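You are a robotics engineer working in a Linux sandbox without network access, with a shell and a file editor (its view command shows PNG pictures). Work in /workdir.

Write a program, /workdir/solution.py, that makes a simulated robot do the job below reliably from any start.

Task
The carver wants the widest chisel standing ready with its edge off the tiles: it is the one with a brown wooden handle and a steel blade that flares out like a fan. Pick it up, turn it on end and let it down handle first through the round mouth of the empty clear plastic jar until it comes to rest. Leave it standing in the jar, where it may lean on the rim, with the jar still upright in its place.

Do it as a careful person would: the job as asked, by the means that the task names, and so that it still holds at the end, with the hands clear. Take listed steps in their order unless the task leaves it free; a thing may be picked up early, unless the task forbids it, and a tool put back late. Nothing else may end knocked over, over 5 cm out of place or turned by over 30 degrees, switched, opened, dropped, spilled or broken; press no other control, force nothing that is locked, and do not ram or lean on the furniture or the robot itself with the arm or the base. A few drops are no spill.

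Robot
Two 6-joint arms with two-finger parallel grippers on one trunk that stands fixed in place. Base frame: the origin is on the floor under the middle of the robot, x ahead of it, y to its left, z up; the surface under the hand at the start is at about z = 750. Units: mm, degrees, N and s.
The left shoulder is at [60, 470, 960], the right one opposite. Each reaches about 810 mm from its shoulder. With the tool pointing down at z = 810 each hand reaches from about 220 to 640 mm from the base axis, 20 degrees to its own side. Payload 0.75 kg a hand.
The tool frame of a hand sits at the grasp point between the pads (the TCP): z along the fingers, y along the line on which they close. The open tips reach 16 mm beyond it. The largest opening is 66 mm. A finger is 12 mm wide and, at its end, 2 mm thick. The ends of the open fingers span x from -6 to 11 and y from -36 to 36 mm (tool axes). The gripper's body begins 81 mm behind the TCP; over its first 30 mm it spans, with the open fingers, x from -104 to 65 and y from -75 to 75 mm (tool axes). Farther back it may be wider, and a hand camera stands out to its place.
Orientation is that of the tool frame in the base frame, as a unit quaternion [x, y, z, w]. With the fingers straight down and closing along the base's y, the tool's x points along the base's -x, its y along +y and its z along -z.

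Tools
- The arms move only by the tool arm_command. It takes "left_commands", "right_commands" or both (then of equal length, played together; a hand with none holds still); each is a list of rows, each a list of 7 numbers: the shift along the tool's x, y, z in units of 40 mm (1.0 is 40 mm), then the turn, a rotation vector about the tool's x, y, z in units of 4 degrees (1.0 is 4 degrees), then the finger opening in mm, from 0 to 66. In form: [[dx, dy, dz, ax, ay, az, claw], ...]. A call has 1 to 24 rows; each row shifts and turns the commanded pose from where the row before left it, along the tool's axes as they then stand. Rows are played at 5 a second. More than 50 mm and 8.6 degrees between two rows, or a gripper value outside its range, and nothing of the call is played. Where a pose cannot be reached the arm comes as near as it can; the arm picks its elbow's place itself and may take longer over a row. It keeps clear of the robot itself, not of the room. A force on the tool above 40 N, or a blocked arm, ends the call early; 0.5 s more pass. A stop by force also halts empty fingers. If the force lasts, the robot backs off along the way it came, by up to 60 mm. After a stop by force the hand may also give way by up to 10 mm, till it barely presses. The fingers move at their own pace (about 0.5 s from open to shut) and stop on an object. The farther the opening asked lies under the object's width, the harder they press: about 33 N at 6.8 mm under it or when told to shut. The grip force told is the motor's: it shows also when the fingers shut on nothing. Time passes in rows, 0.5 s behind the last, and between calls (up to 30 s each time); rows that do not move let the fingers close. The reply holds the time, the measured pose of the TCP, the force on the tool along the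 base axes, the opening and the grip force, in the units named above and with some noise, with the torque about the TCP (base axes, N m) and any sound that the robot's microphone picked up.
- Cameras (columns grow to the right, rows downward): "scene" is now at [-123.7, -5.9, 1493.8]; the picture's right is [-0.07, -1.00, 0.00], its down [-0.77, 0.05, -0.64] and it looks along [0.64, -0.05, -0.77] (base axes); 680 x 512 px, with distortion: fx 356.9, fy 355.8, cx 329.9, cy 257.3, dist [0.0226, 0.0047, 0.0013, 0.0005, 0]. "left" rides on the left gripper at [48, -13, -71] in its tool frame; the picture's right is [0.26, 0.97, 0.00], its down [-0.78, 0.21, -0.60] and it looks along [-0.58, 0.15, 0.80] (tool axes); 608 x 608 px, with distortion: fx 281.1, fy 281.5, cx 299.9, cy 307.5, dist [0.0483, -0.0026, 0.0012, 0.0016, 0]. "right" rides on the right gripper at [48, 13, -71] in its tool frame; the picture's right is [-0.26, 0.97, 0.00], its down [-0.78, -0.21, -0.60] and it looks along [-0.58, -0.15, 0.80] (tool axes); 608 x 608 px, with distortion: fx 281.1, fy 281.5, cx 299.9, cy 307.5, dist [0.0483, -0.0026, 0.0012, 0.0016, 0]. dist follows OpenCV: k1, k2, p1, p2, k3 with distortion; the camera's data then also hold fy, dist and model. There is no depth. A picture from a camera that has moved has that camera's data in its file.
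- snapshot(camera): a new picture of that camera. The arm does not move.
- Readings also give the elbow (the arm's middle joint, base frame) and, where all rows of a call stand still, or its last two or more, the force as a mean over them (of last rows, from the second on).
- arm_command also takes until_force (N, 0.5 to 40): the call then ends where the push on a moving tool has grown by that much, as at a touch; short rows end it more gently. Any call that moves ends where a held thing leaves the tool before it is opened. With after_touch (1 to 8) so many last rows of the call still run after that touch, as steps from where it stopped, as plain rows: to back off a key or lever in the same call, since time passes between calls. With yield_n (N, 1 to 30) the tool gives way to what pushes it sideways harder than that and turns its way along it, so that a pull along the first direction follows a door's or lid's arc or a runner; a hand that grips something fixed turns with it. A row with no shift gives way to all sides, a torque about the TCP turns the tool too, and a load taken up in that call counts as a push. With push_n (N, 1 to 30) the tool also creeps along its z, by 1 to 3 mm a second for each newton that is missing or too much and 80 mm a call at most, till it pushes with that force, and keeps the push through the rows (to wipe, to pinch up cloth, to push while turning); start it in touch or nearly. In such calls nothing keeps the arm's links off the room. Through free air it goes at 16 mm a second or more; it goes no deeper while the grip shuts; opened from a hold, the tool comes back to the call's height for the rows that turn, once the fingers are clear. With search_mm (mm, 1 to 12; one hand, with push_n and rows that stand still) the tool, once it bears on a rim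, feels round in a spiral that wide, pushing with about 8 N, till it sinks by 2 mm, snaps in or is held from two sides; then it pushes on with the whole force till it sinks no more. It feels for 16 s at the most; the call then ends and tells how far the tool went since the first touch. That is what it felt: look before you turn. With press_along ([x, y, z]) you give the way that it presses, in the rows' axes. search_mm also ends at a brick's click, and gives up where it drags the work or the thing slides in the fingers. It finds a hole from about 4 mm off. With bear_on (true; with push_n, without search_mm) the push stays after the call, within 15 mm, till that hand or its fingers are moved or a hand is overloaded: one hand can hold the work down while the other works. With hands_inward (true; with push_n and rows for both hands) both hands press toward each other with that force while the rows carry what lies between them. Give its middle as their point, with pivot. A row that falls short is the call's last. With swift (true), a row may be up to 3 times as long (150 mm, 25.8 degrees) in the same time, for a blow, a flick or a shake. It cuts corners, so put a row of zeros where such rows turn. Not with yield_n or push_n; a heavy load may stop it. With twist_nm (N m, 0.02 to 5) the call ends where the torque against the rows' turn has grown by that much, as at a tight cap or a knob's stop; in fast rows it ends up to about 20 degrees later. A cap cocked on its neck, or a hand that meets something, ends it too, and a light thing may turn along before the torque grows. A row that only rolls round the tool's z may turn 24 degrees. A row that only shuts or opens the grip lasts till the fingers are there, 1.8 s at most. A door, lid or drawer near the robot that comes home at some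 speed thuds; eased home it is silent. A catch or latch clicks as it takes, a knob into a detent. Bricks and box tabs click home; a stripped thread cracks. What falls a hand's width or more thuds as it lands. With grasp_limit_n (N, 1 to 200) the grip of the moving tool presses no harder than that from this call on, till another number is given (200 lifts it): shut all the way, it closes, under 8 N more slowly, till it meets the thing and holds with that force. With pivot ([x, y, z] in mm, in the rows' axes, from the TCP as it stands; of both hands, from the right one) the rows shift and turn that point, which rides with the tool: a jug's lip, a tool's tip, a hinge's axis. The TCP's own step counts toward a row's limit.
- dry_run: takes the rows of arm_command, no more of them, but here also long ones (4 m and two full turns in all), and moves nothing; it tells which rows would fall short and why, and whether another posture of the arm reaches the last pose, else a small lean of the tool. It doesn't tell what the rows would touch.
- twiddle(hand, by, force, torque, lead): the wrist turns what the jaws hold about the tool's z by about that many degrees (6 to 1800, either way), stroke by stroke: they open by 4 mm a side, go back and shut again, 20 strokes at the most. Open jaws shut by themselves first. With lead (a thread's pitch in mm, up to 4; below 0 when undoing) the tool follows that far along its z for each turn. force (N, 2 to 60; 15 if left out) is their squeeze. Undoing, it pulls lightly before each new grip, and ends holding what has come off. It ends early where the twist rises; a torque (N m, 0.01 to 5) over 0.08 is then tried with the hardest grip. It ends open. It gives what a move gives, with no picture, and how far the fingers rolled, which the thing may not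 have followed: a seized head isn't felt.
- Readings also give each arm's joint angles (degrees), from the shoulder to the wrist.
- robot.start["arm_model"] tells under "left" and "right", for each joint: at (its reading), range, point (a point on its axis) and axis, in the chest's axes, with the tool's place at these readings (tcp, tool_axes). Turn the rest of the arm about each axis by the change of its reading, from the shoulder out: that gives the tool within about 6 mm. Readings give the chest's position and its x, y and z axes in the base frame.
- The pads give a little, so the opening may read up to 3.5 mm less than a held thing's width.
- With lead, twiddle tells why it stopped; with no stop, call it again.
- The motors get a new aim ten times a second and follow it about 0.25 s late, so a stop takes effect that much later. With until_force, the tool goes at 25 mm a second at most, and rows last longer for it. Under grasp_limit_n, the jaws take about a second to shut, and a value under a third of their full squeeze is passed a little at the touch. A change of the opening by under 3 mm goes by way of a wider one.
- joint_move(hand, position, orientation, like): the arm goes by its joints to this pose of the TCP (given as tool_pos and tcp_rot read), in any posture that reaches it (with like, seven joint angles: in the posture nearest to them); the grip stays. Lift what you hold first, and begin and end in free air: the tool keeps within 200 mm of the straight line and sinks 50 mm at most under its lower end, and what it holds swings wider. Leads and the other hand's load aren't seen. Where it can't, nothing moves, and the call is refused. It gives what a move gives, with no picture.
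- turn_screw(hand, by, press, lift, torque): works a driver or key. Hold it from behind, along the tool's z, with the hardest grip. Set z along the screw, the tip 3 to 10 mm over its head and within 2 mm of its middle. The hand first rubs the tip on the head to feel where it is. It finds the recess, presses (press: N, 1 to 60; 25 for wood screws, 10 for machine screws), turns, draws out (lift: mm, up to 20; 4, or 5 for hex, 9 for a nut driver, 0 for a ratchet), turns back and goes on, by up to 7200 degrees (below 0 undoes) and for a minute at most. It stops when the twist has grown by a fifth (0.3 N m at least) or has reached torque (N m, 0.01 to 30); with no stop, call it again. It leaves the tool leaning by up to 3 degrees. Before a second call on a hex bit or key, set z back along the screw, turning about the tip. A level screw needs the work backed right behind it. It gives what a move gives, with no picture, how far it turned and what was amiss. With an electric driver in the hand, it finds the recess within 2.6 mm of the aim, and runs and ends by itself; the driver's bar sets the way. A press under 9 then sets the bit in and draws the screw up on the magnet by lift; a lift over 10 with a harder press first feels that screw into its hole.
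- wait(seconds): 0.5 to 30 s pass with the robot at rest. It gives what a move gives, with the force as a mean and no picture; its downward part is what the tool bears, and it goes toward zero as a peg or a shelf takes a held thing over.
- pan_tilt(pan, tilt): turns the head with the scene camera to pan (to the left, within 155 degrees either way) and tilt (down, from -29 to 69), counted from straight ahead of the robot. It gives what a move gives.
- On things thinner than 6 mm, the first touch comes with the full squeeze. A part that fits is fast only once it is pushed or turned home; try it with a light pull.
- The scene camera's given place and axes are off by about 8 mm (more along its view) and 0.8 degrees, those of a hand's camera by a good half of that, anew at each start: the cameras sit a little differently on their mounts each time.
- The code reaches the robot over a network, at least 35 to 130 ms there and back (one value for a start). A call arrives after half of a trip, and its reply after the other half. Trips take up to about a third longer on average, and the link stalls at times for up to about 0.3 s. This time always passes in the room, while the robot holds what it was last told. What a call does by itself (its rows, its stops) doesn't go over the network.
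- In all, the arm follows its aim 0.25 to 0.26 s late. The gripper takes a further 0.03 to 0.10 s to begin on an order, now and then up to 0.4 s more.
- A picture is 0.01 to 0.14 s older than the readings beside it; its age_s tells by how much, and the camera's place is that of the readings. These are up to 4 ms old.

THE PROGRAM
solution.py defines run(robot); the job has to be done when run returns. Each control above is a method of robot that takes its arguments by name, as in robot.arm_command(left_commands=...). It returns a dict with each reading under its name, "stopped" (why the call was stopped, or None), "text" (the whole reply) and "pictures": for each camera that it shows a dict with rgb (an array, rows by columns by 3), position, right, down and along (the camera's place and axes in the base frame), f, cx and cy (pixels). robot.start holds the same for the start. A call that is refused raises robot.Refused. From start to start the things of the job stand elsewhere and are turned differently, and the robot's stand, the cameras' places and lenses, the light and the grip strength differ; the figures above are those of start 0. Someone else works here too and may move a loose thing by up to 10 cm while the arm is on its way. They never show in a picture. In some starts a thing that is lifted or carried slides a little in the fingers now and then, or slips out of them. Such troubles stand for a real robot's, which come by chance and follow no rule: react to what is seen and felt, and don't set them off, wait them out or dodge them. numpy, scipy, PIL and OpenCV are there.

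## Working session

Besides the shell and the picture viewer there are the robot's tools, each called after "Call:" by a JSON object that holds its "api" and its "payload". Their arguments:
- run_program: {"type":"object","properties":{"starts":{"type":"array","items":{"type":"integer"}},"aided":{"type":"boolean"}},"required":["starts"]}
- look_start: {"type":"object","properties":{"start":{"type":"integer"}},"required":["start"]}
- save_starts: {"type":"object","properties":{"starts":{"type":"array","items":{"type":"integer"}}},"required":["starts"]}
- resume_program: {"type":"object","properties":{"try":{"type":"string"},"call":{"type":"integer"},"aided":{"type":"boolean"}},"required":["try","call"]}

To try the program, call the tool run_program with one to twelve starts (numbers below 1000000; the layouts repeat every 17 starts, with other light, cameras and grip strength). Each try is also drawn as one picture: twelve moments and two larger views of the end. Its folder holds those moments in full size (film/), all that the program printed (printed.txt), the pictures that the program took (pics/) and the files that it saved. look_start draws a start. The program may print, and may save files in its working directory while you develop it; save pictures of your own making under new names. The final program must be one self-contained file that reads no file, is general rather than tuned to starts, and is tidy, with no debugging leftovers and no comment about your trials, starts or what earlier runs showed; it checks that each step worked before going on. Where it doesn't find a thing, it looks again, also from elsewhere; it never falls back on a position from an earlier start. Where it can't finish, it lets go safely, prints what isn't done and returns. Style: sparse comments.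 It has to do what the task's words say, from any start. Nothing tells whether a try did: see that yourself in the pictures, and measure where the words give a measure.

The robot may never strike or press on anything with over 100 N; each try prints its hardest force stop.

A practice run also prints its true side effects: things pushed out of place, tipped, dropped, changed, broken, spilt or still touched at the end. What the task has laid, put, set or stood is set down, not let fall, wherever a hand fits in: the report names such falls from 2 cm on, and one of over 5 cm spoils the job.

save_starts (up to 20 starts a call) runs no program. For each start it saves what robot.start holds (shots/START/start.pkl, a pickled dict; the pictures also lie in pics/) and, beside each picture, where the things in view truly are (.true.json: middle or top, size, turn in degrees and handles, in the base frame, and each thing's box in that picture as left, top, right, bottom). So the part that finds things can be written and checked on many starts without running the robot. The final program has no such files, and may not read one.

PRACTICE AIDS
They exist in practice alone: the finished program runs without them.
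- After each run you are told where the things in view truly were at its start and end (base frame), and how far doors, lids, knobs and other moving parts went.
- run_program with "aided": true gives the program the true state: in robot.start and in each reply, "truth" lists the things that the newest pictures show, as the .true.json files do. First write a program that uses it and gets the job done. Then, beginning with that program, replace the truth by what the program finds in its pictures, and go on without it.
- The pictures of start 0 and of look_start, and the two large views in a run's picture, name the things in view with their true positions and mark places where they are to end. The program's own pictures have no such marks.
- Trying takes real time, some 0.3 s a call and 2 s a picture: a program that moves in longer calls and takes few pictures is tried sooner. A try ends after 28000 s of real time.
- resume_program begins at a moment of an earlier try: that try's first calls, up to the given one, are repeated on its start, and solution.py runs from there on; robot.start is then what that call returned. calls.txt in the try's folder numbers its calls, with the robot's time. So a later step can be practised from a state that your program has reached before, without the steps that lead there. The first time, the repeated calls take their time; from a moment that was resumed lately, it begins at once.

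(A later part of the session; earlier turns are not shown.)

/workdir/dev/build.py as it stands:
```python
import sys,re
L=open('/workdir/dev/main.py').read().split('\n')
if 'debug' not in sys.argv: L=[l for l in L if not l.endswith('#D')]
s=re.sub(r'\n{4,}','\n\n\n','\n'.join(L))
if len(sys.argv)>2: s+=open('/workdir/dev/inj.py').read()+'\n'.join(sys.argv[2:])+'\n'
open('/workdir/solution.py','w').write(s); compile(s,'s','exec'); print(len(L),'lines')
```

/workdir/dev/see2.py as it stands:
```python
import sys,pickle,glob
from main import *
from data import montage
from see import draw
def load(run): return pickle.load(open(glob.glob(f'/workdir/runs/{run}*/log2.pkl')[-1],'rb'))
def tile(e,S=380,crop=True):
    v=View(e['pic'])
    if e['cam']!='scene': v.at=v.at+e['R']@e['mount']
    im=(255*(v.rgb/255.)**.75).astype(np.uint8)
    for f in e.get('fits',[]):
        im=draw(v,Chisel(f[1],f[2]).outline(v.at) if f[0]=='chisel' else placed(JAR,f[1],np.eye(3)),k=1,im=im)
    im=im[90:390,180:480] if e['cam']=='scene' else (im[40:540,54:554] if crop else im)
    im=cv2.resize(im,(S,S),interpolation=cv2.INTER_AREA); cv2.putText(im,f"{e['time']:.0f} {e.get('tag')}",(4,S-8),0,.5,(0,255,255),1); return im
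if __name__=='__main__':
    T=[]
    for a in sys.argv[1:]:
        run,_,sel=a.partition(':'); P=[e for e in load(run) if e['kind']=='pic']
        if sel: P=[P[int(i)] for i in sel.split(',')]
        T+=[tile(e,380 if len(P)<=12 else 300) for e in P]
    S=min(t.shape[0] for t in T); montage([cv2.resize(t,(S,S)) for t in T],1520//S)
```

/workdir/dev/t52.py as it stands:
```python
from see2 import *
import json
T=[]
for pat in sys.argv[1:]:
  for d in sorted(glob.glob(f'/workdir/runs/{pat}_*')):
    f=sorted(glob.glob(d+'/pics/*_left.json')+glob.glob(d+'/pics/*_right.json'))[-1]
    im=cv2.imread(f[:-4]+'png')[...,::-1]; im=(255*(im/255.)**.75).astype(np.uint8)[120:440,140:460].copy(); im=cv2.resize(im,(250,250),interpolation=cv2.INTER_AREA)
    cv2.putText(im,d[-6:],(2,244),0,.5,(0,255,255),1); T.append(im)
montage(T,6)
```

```bash
cd /workdir/dev; cp main.py main_v9.py; python build.py; cp ../solution.py final_v9.py; diff final_v8.py final_v9.py; cd ..; awk 'length>120' solution.py | wc -l; grep -cE "#D|dbg|note\(|LOG|pickle|open\(|truth|inj" solution.py; md5sum solution.py; echo $((442000%17))
```

```text
948 lines
870c870
<         """Looks into the jar from where the hand is, and then from a little higher and aside."""
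---
>         """Looks into the jar from where the hand is, then from farther back, then from the side."""
872c872,873
<         for way in (0 * UP, UP * 35 + arm.R[:, 1] * 25 * SIDES[arm.side]):
---
>         back, aside = -unit(arm.R[:, 2] * [1, 1, 0]), arm.R[:, 1] * SIDES[arm.side]
>         for way in (0 * UP, back * 55 + UP * 10, aside * 55 + UP * 10):
0
0
a6f67720c493012985724fc6bb4a2df9  solution.py
0
```

Call:
{"api": "run_program", "payload": {"starts": [442000,442001,442002,442003,442004,442005,442006,442007,442008]}}

```text
start 442000: the program ran to its end; ended at 194 s after 83 calls; force stops 0; side effects: none; picture: runs/033_start442000/film.png
truly, at the start (base frame, mm): extra wide flat chisel middle [356.0, 253.0, 759.0], turned -6.0 degrees; plastic jar top [380.0, -18.0, 753.0], turned -90.0 degrees; plastic jar middle [380.0, -18.0, 797.0], turned -90.0 degrees; glue bottle middle [320.0, -268.0, 799.0], turned -90.0 degrees; marking scriber middle [506.0, 163.0, 759.0], turned 98.0 degrees; rough prop block middle [689.0, 386.0, 772.0], turned -149.0 degrees; rotary handpiece middle [676.0, 181.0, 763.0], turned 126.0 degrees; collet ring middle [676.0, 181.0, 763.0], turned to -0.0 degrees (shut 0.0, open 60.0); handpiece cord middle [609.0, -179.0, 753.0]; rough prop block middle [659.0, 549.0, 772.0], turned -143.0 degrees; pale stick offcut middle [686.0, -158.0, 756.0], turned -68.0 degrees
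truly, at the end (base frame, mm): extra wide flat chisel middle [382.0, -19.0, 843.0], turned -106.0 degrees; plastic jar top [380.0, -18.0, 753.0], turned -90.0 degrees; glue bottle middle [320.0, -268.0, 799.0], turned -90.0 degrees; handpiece rest middle [560.0, -400.0, 765.0], turned -90.0 degrees; large whetstone middle [580.0, -630.0, 764.0], turned -10.0 degrees; whetstone soaking trough middle [560.0, -725.0, 777.0], turned 0.0 degrees
truly, parts that move: collet ring turns from 0 (shut) to 60 (open) degrees: -0 at the start, -0 to -0 on the way, -0 at the end
The chisel stands in the jar.

start 442001: the program ran to its end; ended at 198 s after 78 calls; force stops 0; side effects: none; picture: runs/033_start442001/film.png
truly, at the start (base frame, mm): extra wide flat chisel middle [372.0, 330.0, 759.0], turned 139.0 degrees; plastic jar top [480.0, -12.0, 753.0], turned -90.0 degrees; plastic jar middle [480.0, -12.0, 797.0], turned -90.0 degrees; glue bottle middle [420.0, -262.0, 799.0], turned -90.0 degrees; marking scriber middle [606.0, 213.0, 759.0], turned 98.0 degrees; handpiece cord middle [709.0, -129.0, 753.0]
truly, at the end (base frame, mm): extra wide flat chisel middle [482.0, -17.0, 843.0], turned -123.0 degrees; plastic jar top [480.0, -13.0, 753.0], turned -90.0 degrees; glue bottle middle [420.0, -262.0, 799.0], turned -90.0 degrees
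truly, parts that move: collet ring turns from 0 (shut) to 60 (open) degrees: -0 at the start, -0 to -0 on the way, -0 at the end
The chisel stands in the jar.

start 442002: the program ran to its end; ended at 205 s after 86 calls; force stops 0; side effects: none; picture: runs/033_start442002/film.png
truly, at the start (base frame, mm): extra wide flat chisel middle [253.0, 47.0, 759.0], turned -96.0 degrees; plastic jar top [430.0, -42.0, 753.0], turned -90.0 degrees; plastic jar middle [430.0, -42.0, 797.0], turned -90.0 degrees; glue bottle middle [370.0, -292.0, 799.0], turned -90.0 degrees; marking scriber middle [556.0, 213.0, 759.0], turned 98.0 degrees; handpiece cord middle [659.0, -129.0, 753.0]; handpiece rest middle [610.0, -350.0, 765.0], turned -90.0 degrees
truly, at the end (base frame, mm): extra wide flat chisel middle [434.0, -47.0, 843.0], turned -109.0 degrees; glue bottle middle [370.0, -292.0, 799.0], turned -90.0 degrees; large whetstone middle [630.0, -580.0, 764.0], turned -10.0 degrees; whetstone soaking trough middle [610.0, -675.0, 777.0], turned 0.0 degrees
truly, parts that move: collet ring turns from 0 (shut) to 60 (open) degrees: -0 at the start, -0 to -0 on the way, -0 at the end; direction switch slides from 0 (shut) to 16 (open) mm: 0 at the start, 0 to 0 on the way, 0 at the end; power switch turns from -14 (shut) to 14 (open) degrees: -14 at the start, -14 to -14 on the way, -14 at the end
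The chisel stands in the jar.

start 442003: the program ran to its end; ended at 178 s after 73 calls; force stops 0; side effects: none; picture: runs/033_start442003/film.png
truly, at the start (base frame, mm): extra wide flat chisel middle [290.0, 134.0, 759.0], turned -118.0 degrees; plastic jar top [430.0, 42.0, 753.0], turned -90.0 degrees; plastic jar middle [430.0, 42.0, 797.0], turned -90.0 degrees; marking scriber middle [556.0, 213.0, 759.0], turned 98.0 degrees; glue bottle middle [370.0, -208.0, 799.0], turned -90.0 degrees; rough prop block middle [739.0, 436.0, 772.0], turned -149.0 degrees; rotary handpiece middle [726.0, 231.0, 763.0], turned 126.0 degrees; collet ring middle [726.0, 231.0, 763.0], turned to -0.0 degrees (shut 0.0, open 60.0); rough prop block middle [709.0, 599.0, 772.0], turned -143.0 degrees
truly, at the end (base frame, mm): extra wide flat chisel middle [430.0, 43.0, 843.0], turned -57.0 degrees; plastic jar top [430.0, 42.0, 753.0], turned -90.0 degrees; glue bottle middle [370.0, -208.0, 799.0], turned -90.0 degrees; large whetstone middle [630.0, -580.0, 764.0], turned -10.0 degrees; whetstone soaking trough middle [610.0, -675.0, 777.0], turned 0.0 degrees
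truly, parts that move: collet ring turns from 0 (shut) to 60 (open) degrees: -0 at the start, -0 to -0 on the way, -0 at the end
The chisel stands in the jar.

start 442004: the program ran to its end; ended at 184 s after 77 calls; force stops 0; side effects: none; picture: runs/033_start442004/film.png
truly, at the start (base frame, mm): extra wide flat chisel middle [318.0, -112.0, 759.0], turned 179.0 degrees; plastic jar top [430.0, -349.0, 753.0], turned -90.0 degrees; plastic jar middle [430.0, -349.0, 797.0], turned -90.0 degrees; glue bottle middle [370.0, -599.0, 799.0], turned -90.0 degrees; handpiece rest middle [610.0, -400.0, 765.0], turned -90.0 degrees; large whetstone middle [630.0, -630.0, 764.0], turned -10.0 degrees; marking scriber middle [556.0, 163.0, 759.0], turned 98.0 degrees; direction switch middle [786.0, -418.0, 845.0], slid to 0.0 (shut 0.0, open 16.0); power switch middle [787.0, -366.0, 842.0], turned to -14.0 degrees (shut -14.0, open 14.0); whetstone soaking trough middle [610.0, -725.0, 777.0], turned 0.0 degrees; handpiece cord middle [659.0, -179.0, 753.0]
truly, at the end (base frame, mm): extra wide flat chisel middle [438.0, -358.0, 843.0], turned -83.0 degrees; plastic jar top [430.0, -349.0, 753.0], turned -90.0 degrees; glue bottle middle [370.0, -599.0, 799.0], turned -90.0 degrees; plastic jar middle [430.0, -349.0, 797.0], turned -90.0 degrees; handpiece rest middle [610.0, -400.0, 765.0], turned -90.0 degrees
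truly, parts that move: direction switch slides from 0 (shut) to 16 (open) mm: 0 at the start, 0 to 0 on the way, 0 at the end; power switch turns from -14 (shut) to 14 (open) degrees: -14 at the start, -14 to -14 on the way, -14 at the end; speed dial turns from 0 (shut) to 270 (open) degrees: 0 at the start, 0 to 0 on the way, 0 at the end
The chisel stands in the jar.

start 442005: the program ran to its end; ended at 202 s after 83 calls; force stops 0; side effects: none; picture: runs/033_start442005/film.png
truly, at the start (base frame, mm): extra wide flat chisel middle [379.0, 10.0, 759.0], turned 12.0 degrees; plastic jar top [377.0, -100.0, 753.0], turned -90.0 degrees; plastic jar middle [377.0, -100.0, 797.0], turned -90.0 degrees; glue bottle middle [317.0, -350.0, 799.0], turned -90.0 degrees; handpiece rest middle [660.0, -350.0, 765.0], turned -90.0 degrees; handpiece cord middle [709.0, -129.0, 753.0]; marking scriber middle [606.0, 213.0, 759.0], turned 98.0 degrees
truly, at the end (base frame, mm): extra wide flat chisel middle [376.0, -99.0, 843.0], turned -57.0 degrees; glue bottle middle [317.0, -350.0, 799.0], turned -90.0 degrees
truly, parts that move: collet ring turns from 0 (shut) to 60 (open) degrees: -0 at the start, -0 to -0 on the way, -0 at the end
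The chisel stands in the jar.

start 442006: the program ran to its end; ended at 183 s after 71 calls; force stops 0; side effects: none; picture: runs/033_start442006/film.png
truly, at the start (base frame, mm): extra wide flat chisel middle [377.0, 176.0, 759.0], turned 92.0 degrees; plastic jar top [380.0, -149.0, 753.0], turned -90.0 degrees; marking scriber middle [506.0, 213.0, 759.0], turned 98.0 degrees; plastic jar middle [380.0, -149.0, 797.0], turned -90.0 degrees; rotary handpiece middle [676.0, 231.0, 763.0], turned 126.0 degrees; collet ring middle [676.0, 231.0, 763.0], turned to -0.0 degrees (shut 0.0, open 60.0); glue bottle middle [320.0, -399.0, 799.0], turned -90.0 degrees; handpiece cord middle [609.0, -129.0, 753.0]; rough prop block middle [689.0, 436.0, 772.0], turned -149.0 degrees; handpiece rest middle [560.0, -350.0, 765.0], turned -90.0 degrees
truly, at the end (base frame, mm): extra wide flat chisel middle [387.0, -147.0, 843.0], turned -136.0 degrees; plastic jar top [380.0, -149.0, 753.0], turned -90.0 degrees; glue bottle middle [320.0, -399.0, 799.0], turned -90.0 degrees; large whetstone middle [580.0, -580.0, 764.0], turned -10.0 degrees; whetstone soaking trough middle [560.0, -675.0, 777.0], turned 0.0 degrees; handpiece rest middle [560.0, -350.0, 765.0], turned -90.0 degrees
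truly, parts that move: collet ring turns from 0 (shut) to 60 (open) degrees: -0 at the start, -0 to -0 on the way, -0 at the end; power switch turns from -14 (shut) to 14 (open) degrees: -14 at the start, -14 to -14 on the way, -14 at the end; direction switch slides from 0 (shut) to 16 (open) mm: 0 at the start, 0 to 0 on the way, 0 at the end
The chisel stands in the jar.

start 442007: the program ran to its end; ended at 181 s after 74 calls; force stops 0; side effects: none; picture: runs/033_start442007/film.png
truly, at the start (base frame, mm): extra wide flat chisel middle [402.0, 121.0, 759.0], turned -168.0 degrees; plastic jar top [416.0, -100.0, 753.0], turned -90.0 degrees; plastic jar middle [416.0, -100.0, 797.0], turned -90.0 degrees; glue bottle middle [356.0, -350.0, 799.0], turned -90.0 degrees; marking scriber middle [606.0, 213.0, 759.0], turned 98.0 degrees
truly, at the end (base frame, mm): extra wide flat chisel middle [413.0, -103.0, 843.0], turned -64.0 degrees; plastic jar top [416.0, -100.0, 753.0], turned -90.0 degrees; glue bottle middle [356.0, -350.0, 799.0], turned -90.0 degrees
truly, parts that move: collet ring turns from 0 (shut) to 60 (open) degrees: -0 at the start, -0 to -0 on the way, -0 at the end
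The chisel stands in the jar.

start 442008: the program ran to its end; ended at 172 s after 65 calls; force stops 0; side effects: none; picture: runs/033_start442008/film.png
truly, at the start (base frame, mm): extra wide flat chisel middle [303.0, 300.0, 759.0], turned 144.0 degrees; plastic jar top [380.0, 117.0, 753.0], turned -90.0 degrees; plastic jar middle [380.0, 117.0, 797.0], turned -90.0 degrees; glue bottle middle [320.0, -133.0, 799.0], turned -90.0 degrees; marking scriber middle [506.0, 263.0, 759.0], turned 98.0 degrees; handpiece cord middle [609.0, -79.0, 753.0]; rough prop block middle [689.0, 486.0, 772.0], turned -149.0 degrees; rotary handpiece middle [676.0, 281.0, 763.0], turned 126.0 degrees; collet ring middle [676.0, 281.0, 763.0], turned to -0.0 degrees (shut 0.0, open 60.0)
truly, at the end (base frame, mm): extra wide flat chisel middle [374.0, 115.0, 843.0], turned -163.0 degrees; plastic jar top [380.0, 117.0, 753.0], turned -90.0 degrees; whetstone soaking trough middle [560.0, -625.0, 777.0], turned 0.0 degrees; large whetstone middle [580.0, -530.0, 764.0], turned -10.0 degrees
truly, parts that move: collet ring turns from 0 (shut) to 60 (open) degrees: -0 at the start, -0 to -0 on the way, -0 at the end
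The chisel stands in the jar.
```

Call:
{"api": "run_program", "payload": {"starts": [442009,442010,442011,442012,442013,442014,442015,442016]}}

```text
start 442009: the program ran to its end; ended at 170 s after 73 calls; force stops 0; side effects: none; picture: runs/034_start442009/film.png
truly, at the start (base frame, mm): extra wide flat chisel middle [371.0, 88.0, 759.0], turned 63.0 degrees; plastic jar top [336.0, -100.0, 753.0], turned -90.0 degrees; plastic jar middle [336.0, -100.0, 797.0], turned -90.0 degrees; glue bottle middle [276.0, -350.0, 799.0], turned -90.0 degrees; marking scriber middle [506.0, 213.0, 759.0], turned 98.0 degrees; handpiece cord middle [609.0, -129.0, 753.0]; handpiece rest middle [560.0, -350.0, 765.0], turned -90.0 degrees; pale stick offcut middle [686.0, -108.0, 756.0], turned -68.0 degrees; power switch middle [737.0, -316.0, 842.0], turned to -14.0 degrees (shut -14.0, open 14.0); direction switch middle [736.0, -368.0, 845.0], slid to 0.0 (shut 0.0, open 16.0); rotary handpiece middle [676.0, 231.0, 763.0], turned 126.0 degrees; collet ring middle [676.0, 231.0, 763.0], turned to -0.0 degrees (shut 0.0, open 60.0)
truly, at the end (base frame, mm): extra wide flat chisel middle [336.0, -107.0, 843.0], turned -78.0 degrees; plastic jar top [336.0, -101.0, 753.0], turned -90.0 degrees; glue bottle middle [276.0, -350.0, 799.0], turned -90.0 degrees; large whetstone middle [580.0, -580.0, 764.0], turned -10.0 degrees; whetstone soaking trough middle [560.0, -675.0, 777.0], turned 0.0 degrees; handpiece rest middle [560.0, -350.0, 765.0], turned -90.0 degrees
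truly, parts that move: power switch turns from -14 (shut) to 14 (open) degrees: -14 at the start, -14 to -14 on the way, -14 at the end; direction switch slides from 0 (shut) to 16 (open) mm: 0 at the start, 0 to 0 on the way, 0 at the end; collet ring turns from 0 (shut) to 60 (open) degrees: -0 at the start, -0 to -0 on the way, -0 at the end
The chisel stands in the jar.

start 442010: the program ran to its end; ended at 161 s after 64 calls; force stops 0; side effects: none; picture: runs/034_start442010/film.png
truly, at the start (base frame, mm): extra wide flat chisel middle [263.0, 64.0, 759.0], turned 100.0 degrees; plastic jar top [430.0, -176.0, 753.0], turned -90.0 degrees; plastic jar middle [430.0, -176.0, 797.0], turned -90.0 degrees; glue bottle middle [370.0, -426.0, 799.0], turned -90.0 degrees; handpiece rest middle [610.0, -350.0, 765.0], turned -90.0 degrees; handpiece cord middle [659.0, -129.0, 753.0]; marking scriber middle [556.0, 213.0, 759.0], turned 98.0 degrees; power switch middle [787.0, -316.0, 842.0], turned to -14.0 degrees (shut -14.0, open 14.0); direction switch middle [786.0, -368.0, 845.0], slid to 0.0 (shut 0.0, open 16.0)
truly, at the end (base frame, mm): extra wide flat chisel middle [428.0, -176.0, 843.0], turned 173.0 degrees; plastic jar top [430.0, -176.0, 753.0], turned -90.0 degrees; glue bottle middle [370.0, -426.0, 799.0], turned -90.0 degrees; large whetstone middle [630.0, -580.0, 764.0], turned -10.0 degrees
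truly, parts that move: power switch turns from -14 (shut) to 14 (open) degrees: -14 at the start, -14 to -14 on the way, -14 at the end; direction switch slides from 0 (shut) to 16 (open) mm: 0 at the start, 0 to 0 on the way, 0 at the end; collet ring turns from 0 (shut) to 60 (open) degrees: -0 at the start, -0 to -0 on the way, -0 at the end
The chisel stands in the jar.

start 442011: the program ran to its end; ended at 169 s after 69 calls; force stops 0; side effects: none; picture: runs/034_start442011/film.png
truly, at the start (base frame, mm): extra wide flat chisel middle [249.0, 86.0, 759.0], turned -82.0 degrees; plastic jar top [380.0, -37.0, 753.0], turned -90.0 degrees; plastic jar middle [380.0, -37.0, 797.0], turned -90.0 degrees; marking scriber middle [506.0, 213.0, 759.0], turned 98.0 degrees; glue bottle middle [320.0, -287.0, 799.0], turned -90.0 degrees; rotary handpiece middle [676.0, 231.0, 763.0], turned 126.0 degrees; collet ring middle [676.0, 231.0, 763.0], turned to -0.0 degrees (shut 0.0, open 60.0); handpiece cord middle [609.0, -129.0, 753.0]; rough prop block middle [689.0, 436.0, 772.0], turned -149.0 degrees; handpiece rest middle [560.0, -350.0, 765.0], turned -90.0 degrees; pale stick offcut middle [686.0, -108.0, 756.0], turned -68.0 degrees
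truly, at the end (base frame, mm): extra wide flat chisel middle [365.0, -19.0, 841.0], turned 132.0 degrees; plastic jar top [380.0, -37.0, 753.0], turned -90.0 degrees; glue bottle middle [320.0, -287.0, 799.0], turned -90.0 degrees; large whetstone middle [580.0, -580.0, 764.0], turned -10.0 degrees; whetstone soaking trough middle [560.0, -675.0, 777.0], turned 0.0 degrees; handpiece rest middle [560.0, -350.0, 765.0], turned -90.0 degrees
truly, parts that move: collet ring turns from 0 (shut) to 60 (open) degrees: -0 at the start, -0 to -0 on the way, -0 at the end; power switch turns from -14 (shut) to 14 (open) degrees: -14 at the start, -14 to -14 on the way, -14 at the end
The chisel stands in the jar.

start 442012: the program ran to its end; ended at 161 s after 67 calls; force stops 0; side effects: none; picture: runs/034_start442012/film.png
truly, at the start (base frame, mm): extra wide flat chisel middle [317.0, 145.0, 759.0], turned 129.0 degrees; plastic jar top [380.0, -116.0, 753.0], turned -90.0 degrees; plastic jar middle [380.0, -116.0, 797.0], turned -90.0 degrees; marking scriber middle [506.0, 163.0, 759.0], turned 98.0 degrees; glue bottle middle [320.0, -366.0, 799.0], turned -90.0 degrees; rotary handpiece middle [676.0, 181.0, 763.0], turned 126.0 degrees; collet ring middle [676.0, 181.0, 763.0], turned to -0.0 degrees (shut 0.0, open 60.0); handpiece cord middle [609.0, -179.0, 753.0]; pale stick offcut middle [686.0, -158.0, 756.0], turned -68.0 degrees; rough prop block middle [689.0, 386.0, 772.0], turned -149.0 degrees; handpiece rest middle [560.0, -400.0, 765.0], turned -90.0 degrees
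truly, at the end (base frame, mm): extra wide flat chisel middle [377.0, -139.0, 840.0], turned -90.0 degrees; plastic jar top [380.0, -116.0, 753.0], turned -90.0 degrees; glue bottle middle [320.0, -366.0, 799.0], turned -90.0 degrees; handpiece rest middle [560.0, -400.0, 765.0], turned -90.0 degrees; large whetstone middle [580.0, -630.0, 764.0], turned -10.0 degrees; whetstone soaking trough middle [560.0, -725.0, 777.0], turned 0.0 degrees
truly, parts that move: collet ring turns from 0 (shut) to 60 (open) degrees: -0 at the start, -0 to -0 on the way, -0 at the end; power switch turns from -14 (shut) to 14 (open) degrees: -14 at the start, -14 to -14 on the way, -14 at the end
The chisel stands in the jar.

start 442013: the program ran to its end; ended at 200 s after 91 calls; force stops 0; side effects: none; picture: runs/034_start442013/film.png
truly, at the start (base frame, mm): extra wide flat chisel middle [450.0, -7.0, 759.0], turned -87.0 degrees; plastic jar top [430.0, -216.0, 753.0], turned -90.0 degrees; plastic jar middle [430.0, -216.0, 797.0], turned -90.0 degrees; glue bottle middle [370.0, -466.0, 799.0], turned -90.0 degrees; handpiece rest middle [610.0, -350.0, 765.0], turned -90.0 degrees; handpiece cord middle [659.0, -129.0, 753.0]; marking scriber middle [556.0, 213.0, 759.0], turned 98.0 degrees
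truly, at the end (base frame, mm): extra wide flat chisel middle [425.0, -216.0, 843.0], turned -178.0 degrees; plastic jar top [432.0, -214.0, 753.0], turned -90.0 degrees; glue bottle middle [370.0, -466.0, 799.0], turned -90.0 degrees; plastic jar middle [432.0, -214.0, 797.0], turned -90.0 degrees; large whetstone middle [630.0, -580.0, 764.0], turned -10.0 degrees; whetstone soaking trough middle [610.0, -675.0, 777.0], turned 0.0 degrees
truly, parts that move: power switch turns from -14 (shut) to 14 (open) degrees: -14 at the start, -14 to -14 on the way, -14 at the end; direction switch slides from 0 (shut) to 16 (open) mm: 0 at the start, 0 to 0 on the way, 0 at the end; collet ring turns from 0 (shut) to 60 (open) degrees: -0 at the start, -0 to -0 on the way, -0 at the end
The chisel stands in the jar.

start 442014: the program ran to its end; ended at 175 s after 71 calls; force stops 0; side effects: none; picture: runs/034_start442014/film.png
truly, at the start (base frame, mm): extra wide flat chisel middle [238.0, 287.0, 759.0], turned -110.0 degrees; plastic jar top [380.0, 149.0, 753.0], turned -90.0 degrees; glue bottle middle [320.0, -101.0, 799.0], turned -90.0 degrees; plastic jar middle [380.0, 149.0, 797.0], turned -90.0 degrees; marking scriber middle [506.0, 263.0, 759.0], turned 98.0 degrees; handpiece cord middle [609.0, -79.0, 753.0]; rough prop block middle [689.0, 486.0, 772.0], turned -149.0 degrees; rotary handpiece middle [676.0, 281.0, 763.0], turned 126.0 degrees; collet ring middle [676.0, 281.0, 763.0], turned to -0.0 degrees (shut 0.0, open 60.0); rough prop block middle [659.0, 649.0, 772.0], turned -143.0 degrees; pale stick offcut middle [686.0, -58.0, 756.0], turned -68.0 degrees; handpiece rest middle [560.0, -300.0, 765.0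], turned -90.0 degrees
truly, at the end (base frame, mm): extra wide flat chisel middle [371.0, 127.0, 841.0], turned -107.0 degrees; plastic jar top [380.0, 149.0, 753.0], turned -90.0 degrees; whetstone soaking trough middle [560.0, -625.0, 777.0], turned 0.0 degrees; large whetstone middle [580.0, -530.0, 764.0], turned -10.0 degrees
truly, parts that move: collet ring turns from 0 (shut) to 60 (open) degrees: -0 at the start, -0 to -0 on the way, -0 at the end
The chisel stands in the jar.

start 442015: the program ran to its end; ended at 159 s after 65 calls; force stops 0; side effects: none; picture: runs/034_start442015/film.png
truly, at the start (base frame, mm): extra wide flat chisel middle [348.0, -61.0, 759.0], turned 171.0 degrees; plastic jar top [430.0, -337.0, 753.0], turned -90.0 degrees; plastic jar middle [430.0, -337.0, 797.0], turned -90.0 degrees; glue bottle middle [370.0, -587.0, 799.0], turned -90.0 degrees; marking scriber middle [556.0, 163.0, 759.0], turned 98.0 degrees; handpiece rest middle [610.0, -400.0, 765.0], turned -90.0 degrees; large whetstone middle [630.0, -630.0, 764.0], turned -10.0 degrees; handpiece cord middle [659.0, -179.0, 753.0]; whetstone soaking trough middle [610.0, -725.0, 777.0], turned 0.0 degrees
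truly, at the end (base frame, mm): extra wide flat chisel middle [428.0, -338.0, 843.0], turned -108.0 degrees; glue bottle middle [370.0, -587.0, 799.0], turned -90.0 degrees; plastic jar middle [430.0, -337.0, 797.0], turned -90.0 degrees; handpiece rest middle [610.0, -400.0, 765.0], turned -90.0 degrees
truly, parts that move: power switch turns from -14 (shut) to 14 (open) degrees: -14 at the start, -14 to -14 on the way, -14 at the end; direction switch slides from 0 (shut) to 16 (open) mm: 0 at the start, 0 to 0 on the way, 0 at the end; speed dial turns from 0 (shut) to 270 (open) degrees: 0 at the start, 0 to 0 on the way, 0 at the end
The chisel stands in the jar.

start 442016: the program ran to its end; ended at 178 s after 74 calls; force stops 0; side effects: none; picture: runs/034_start442016/film.png
truly, at the start (base frame, mm): extra wide flat chisel middle [419.0, 27.0, 759.0], turned 163.0 degrees; plastic jar top [480.0, -69.0, 753.0], turned -90.0 degrees; plastic jar middle [480.0, -69.0, 797.0], turned -90.0 degrees; glue bottle middle [420.0, -319.0, 799.0], turned -90.0 degrees; marking scriber middle [606.0, 163.0, 759.0], turned 98.0 degrees
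truly, at the end (base frame, mm): extra wide flat chisel middle [478.0, -70.0, 843.0], turned -139.0 degrees; plastic jar top [480.0, -69.0, 753.0], turned -90.0 degrees; glue bottle middle [420.0, -319.0, 799.0], turned -90.0 degrees
truly, parts that move: collet ring turns from 0 (shut) to 60 (open) degrees: -0 at the start, -0 to -0 on the way, -0 at the end
The chisel stands in the jar.
```

```bash
cd /workdir/dev; python t52.py 033 034; md5sum ../solution.py ../runs/034_start442016/solution.py; cat ../runs/03[34]_*/printed.txt | sort | uniq -c
```

```text
a6f67720c493012985724fc6bb4a2df9  ../solution.py
a6f67720c493012985724fc6bb4a2df9  ../runs/034_start442016/solution.py
     17 The chisel stands in the jar.
```

View /workdir/m0.jpg

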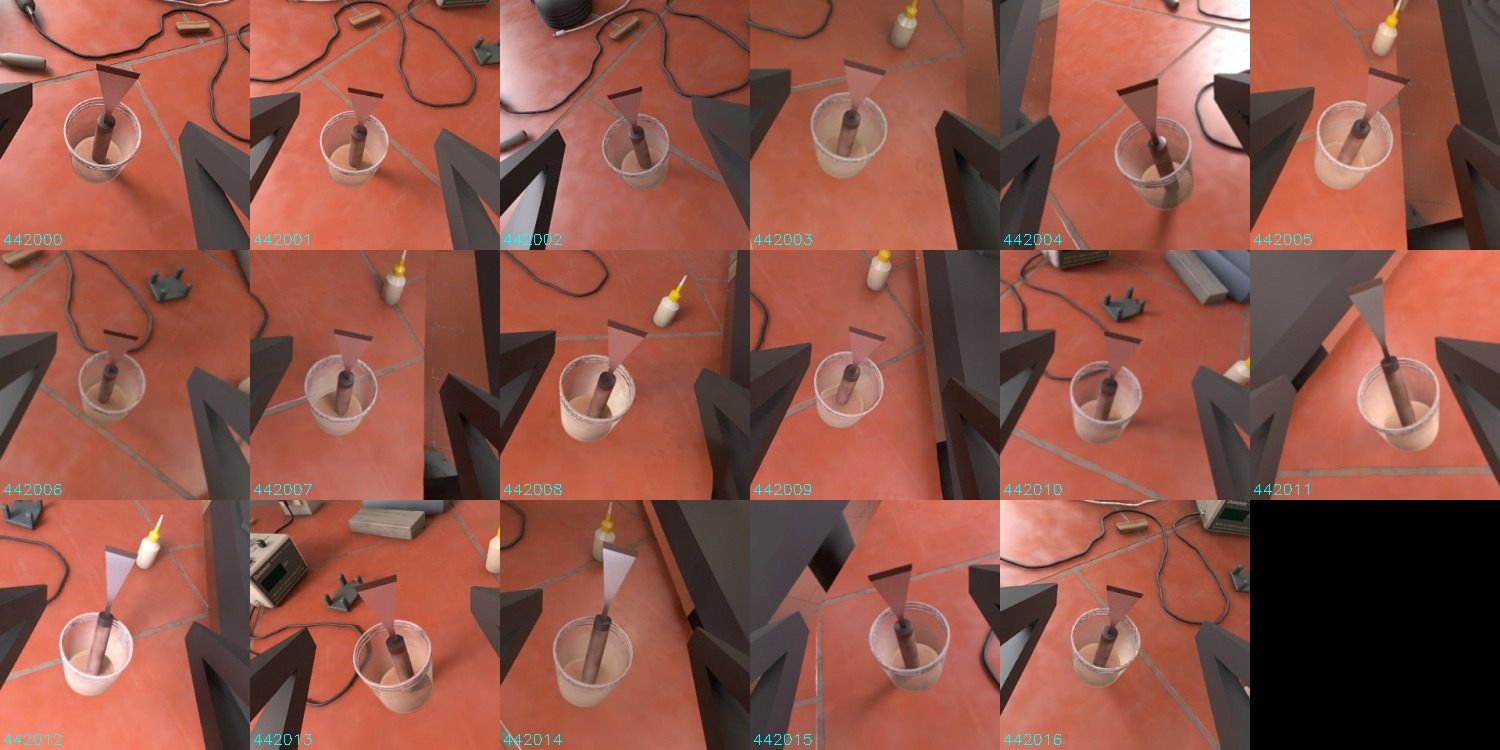

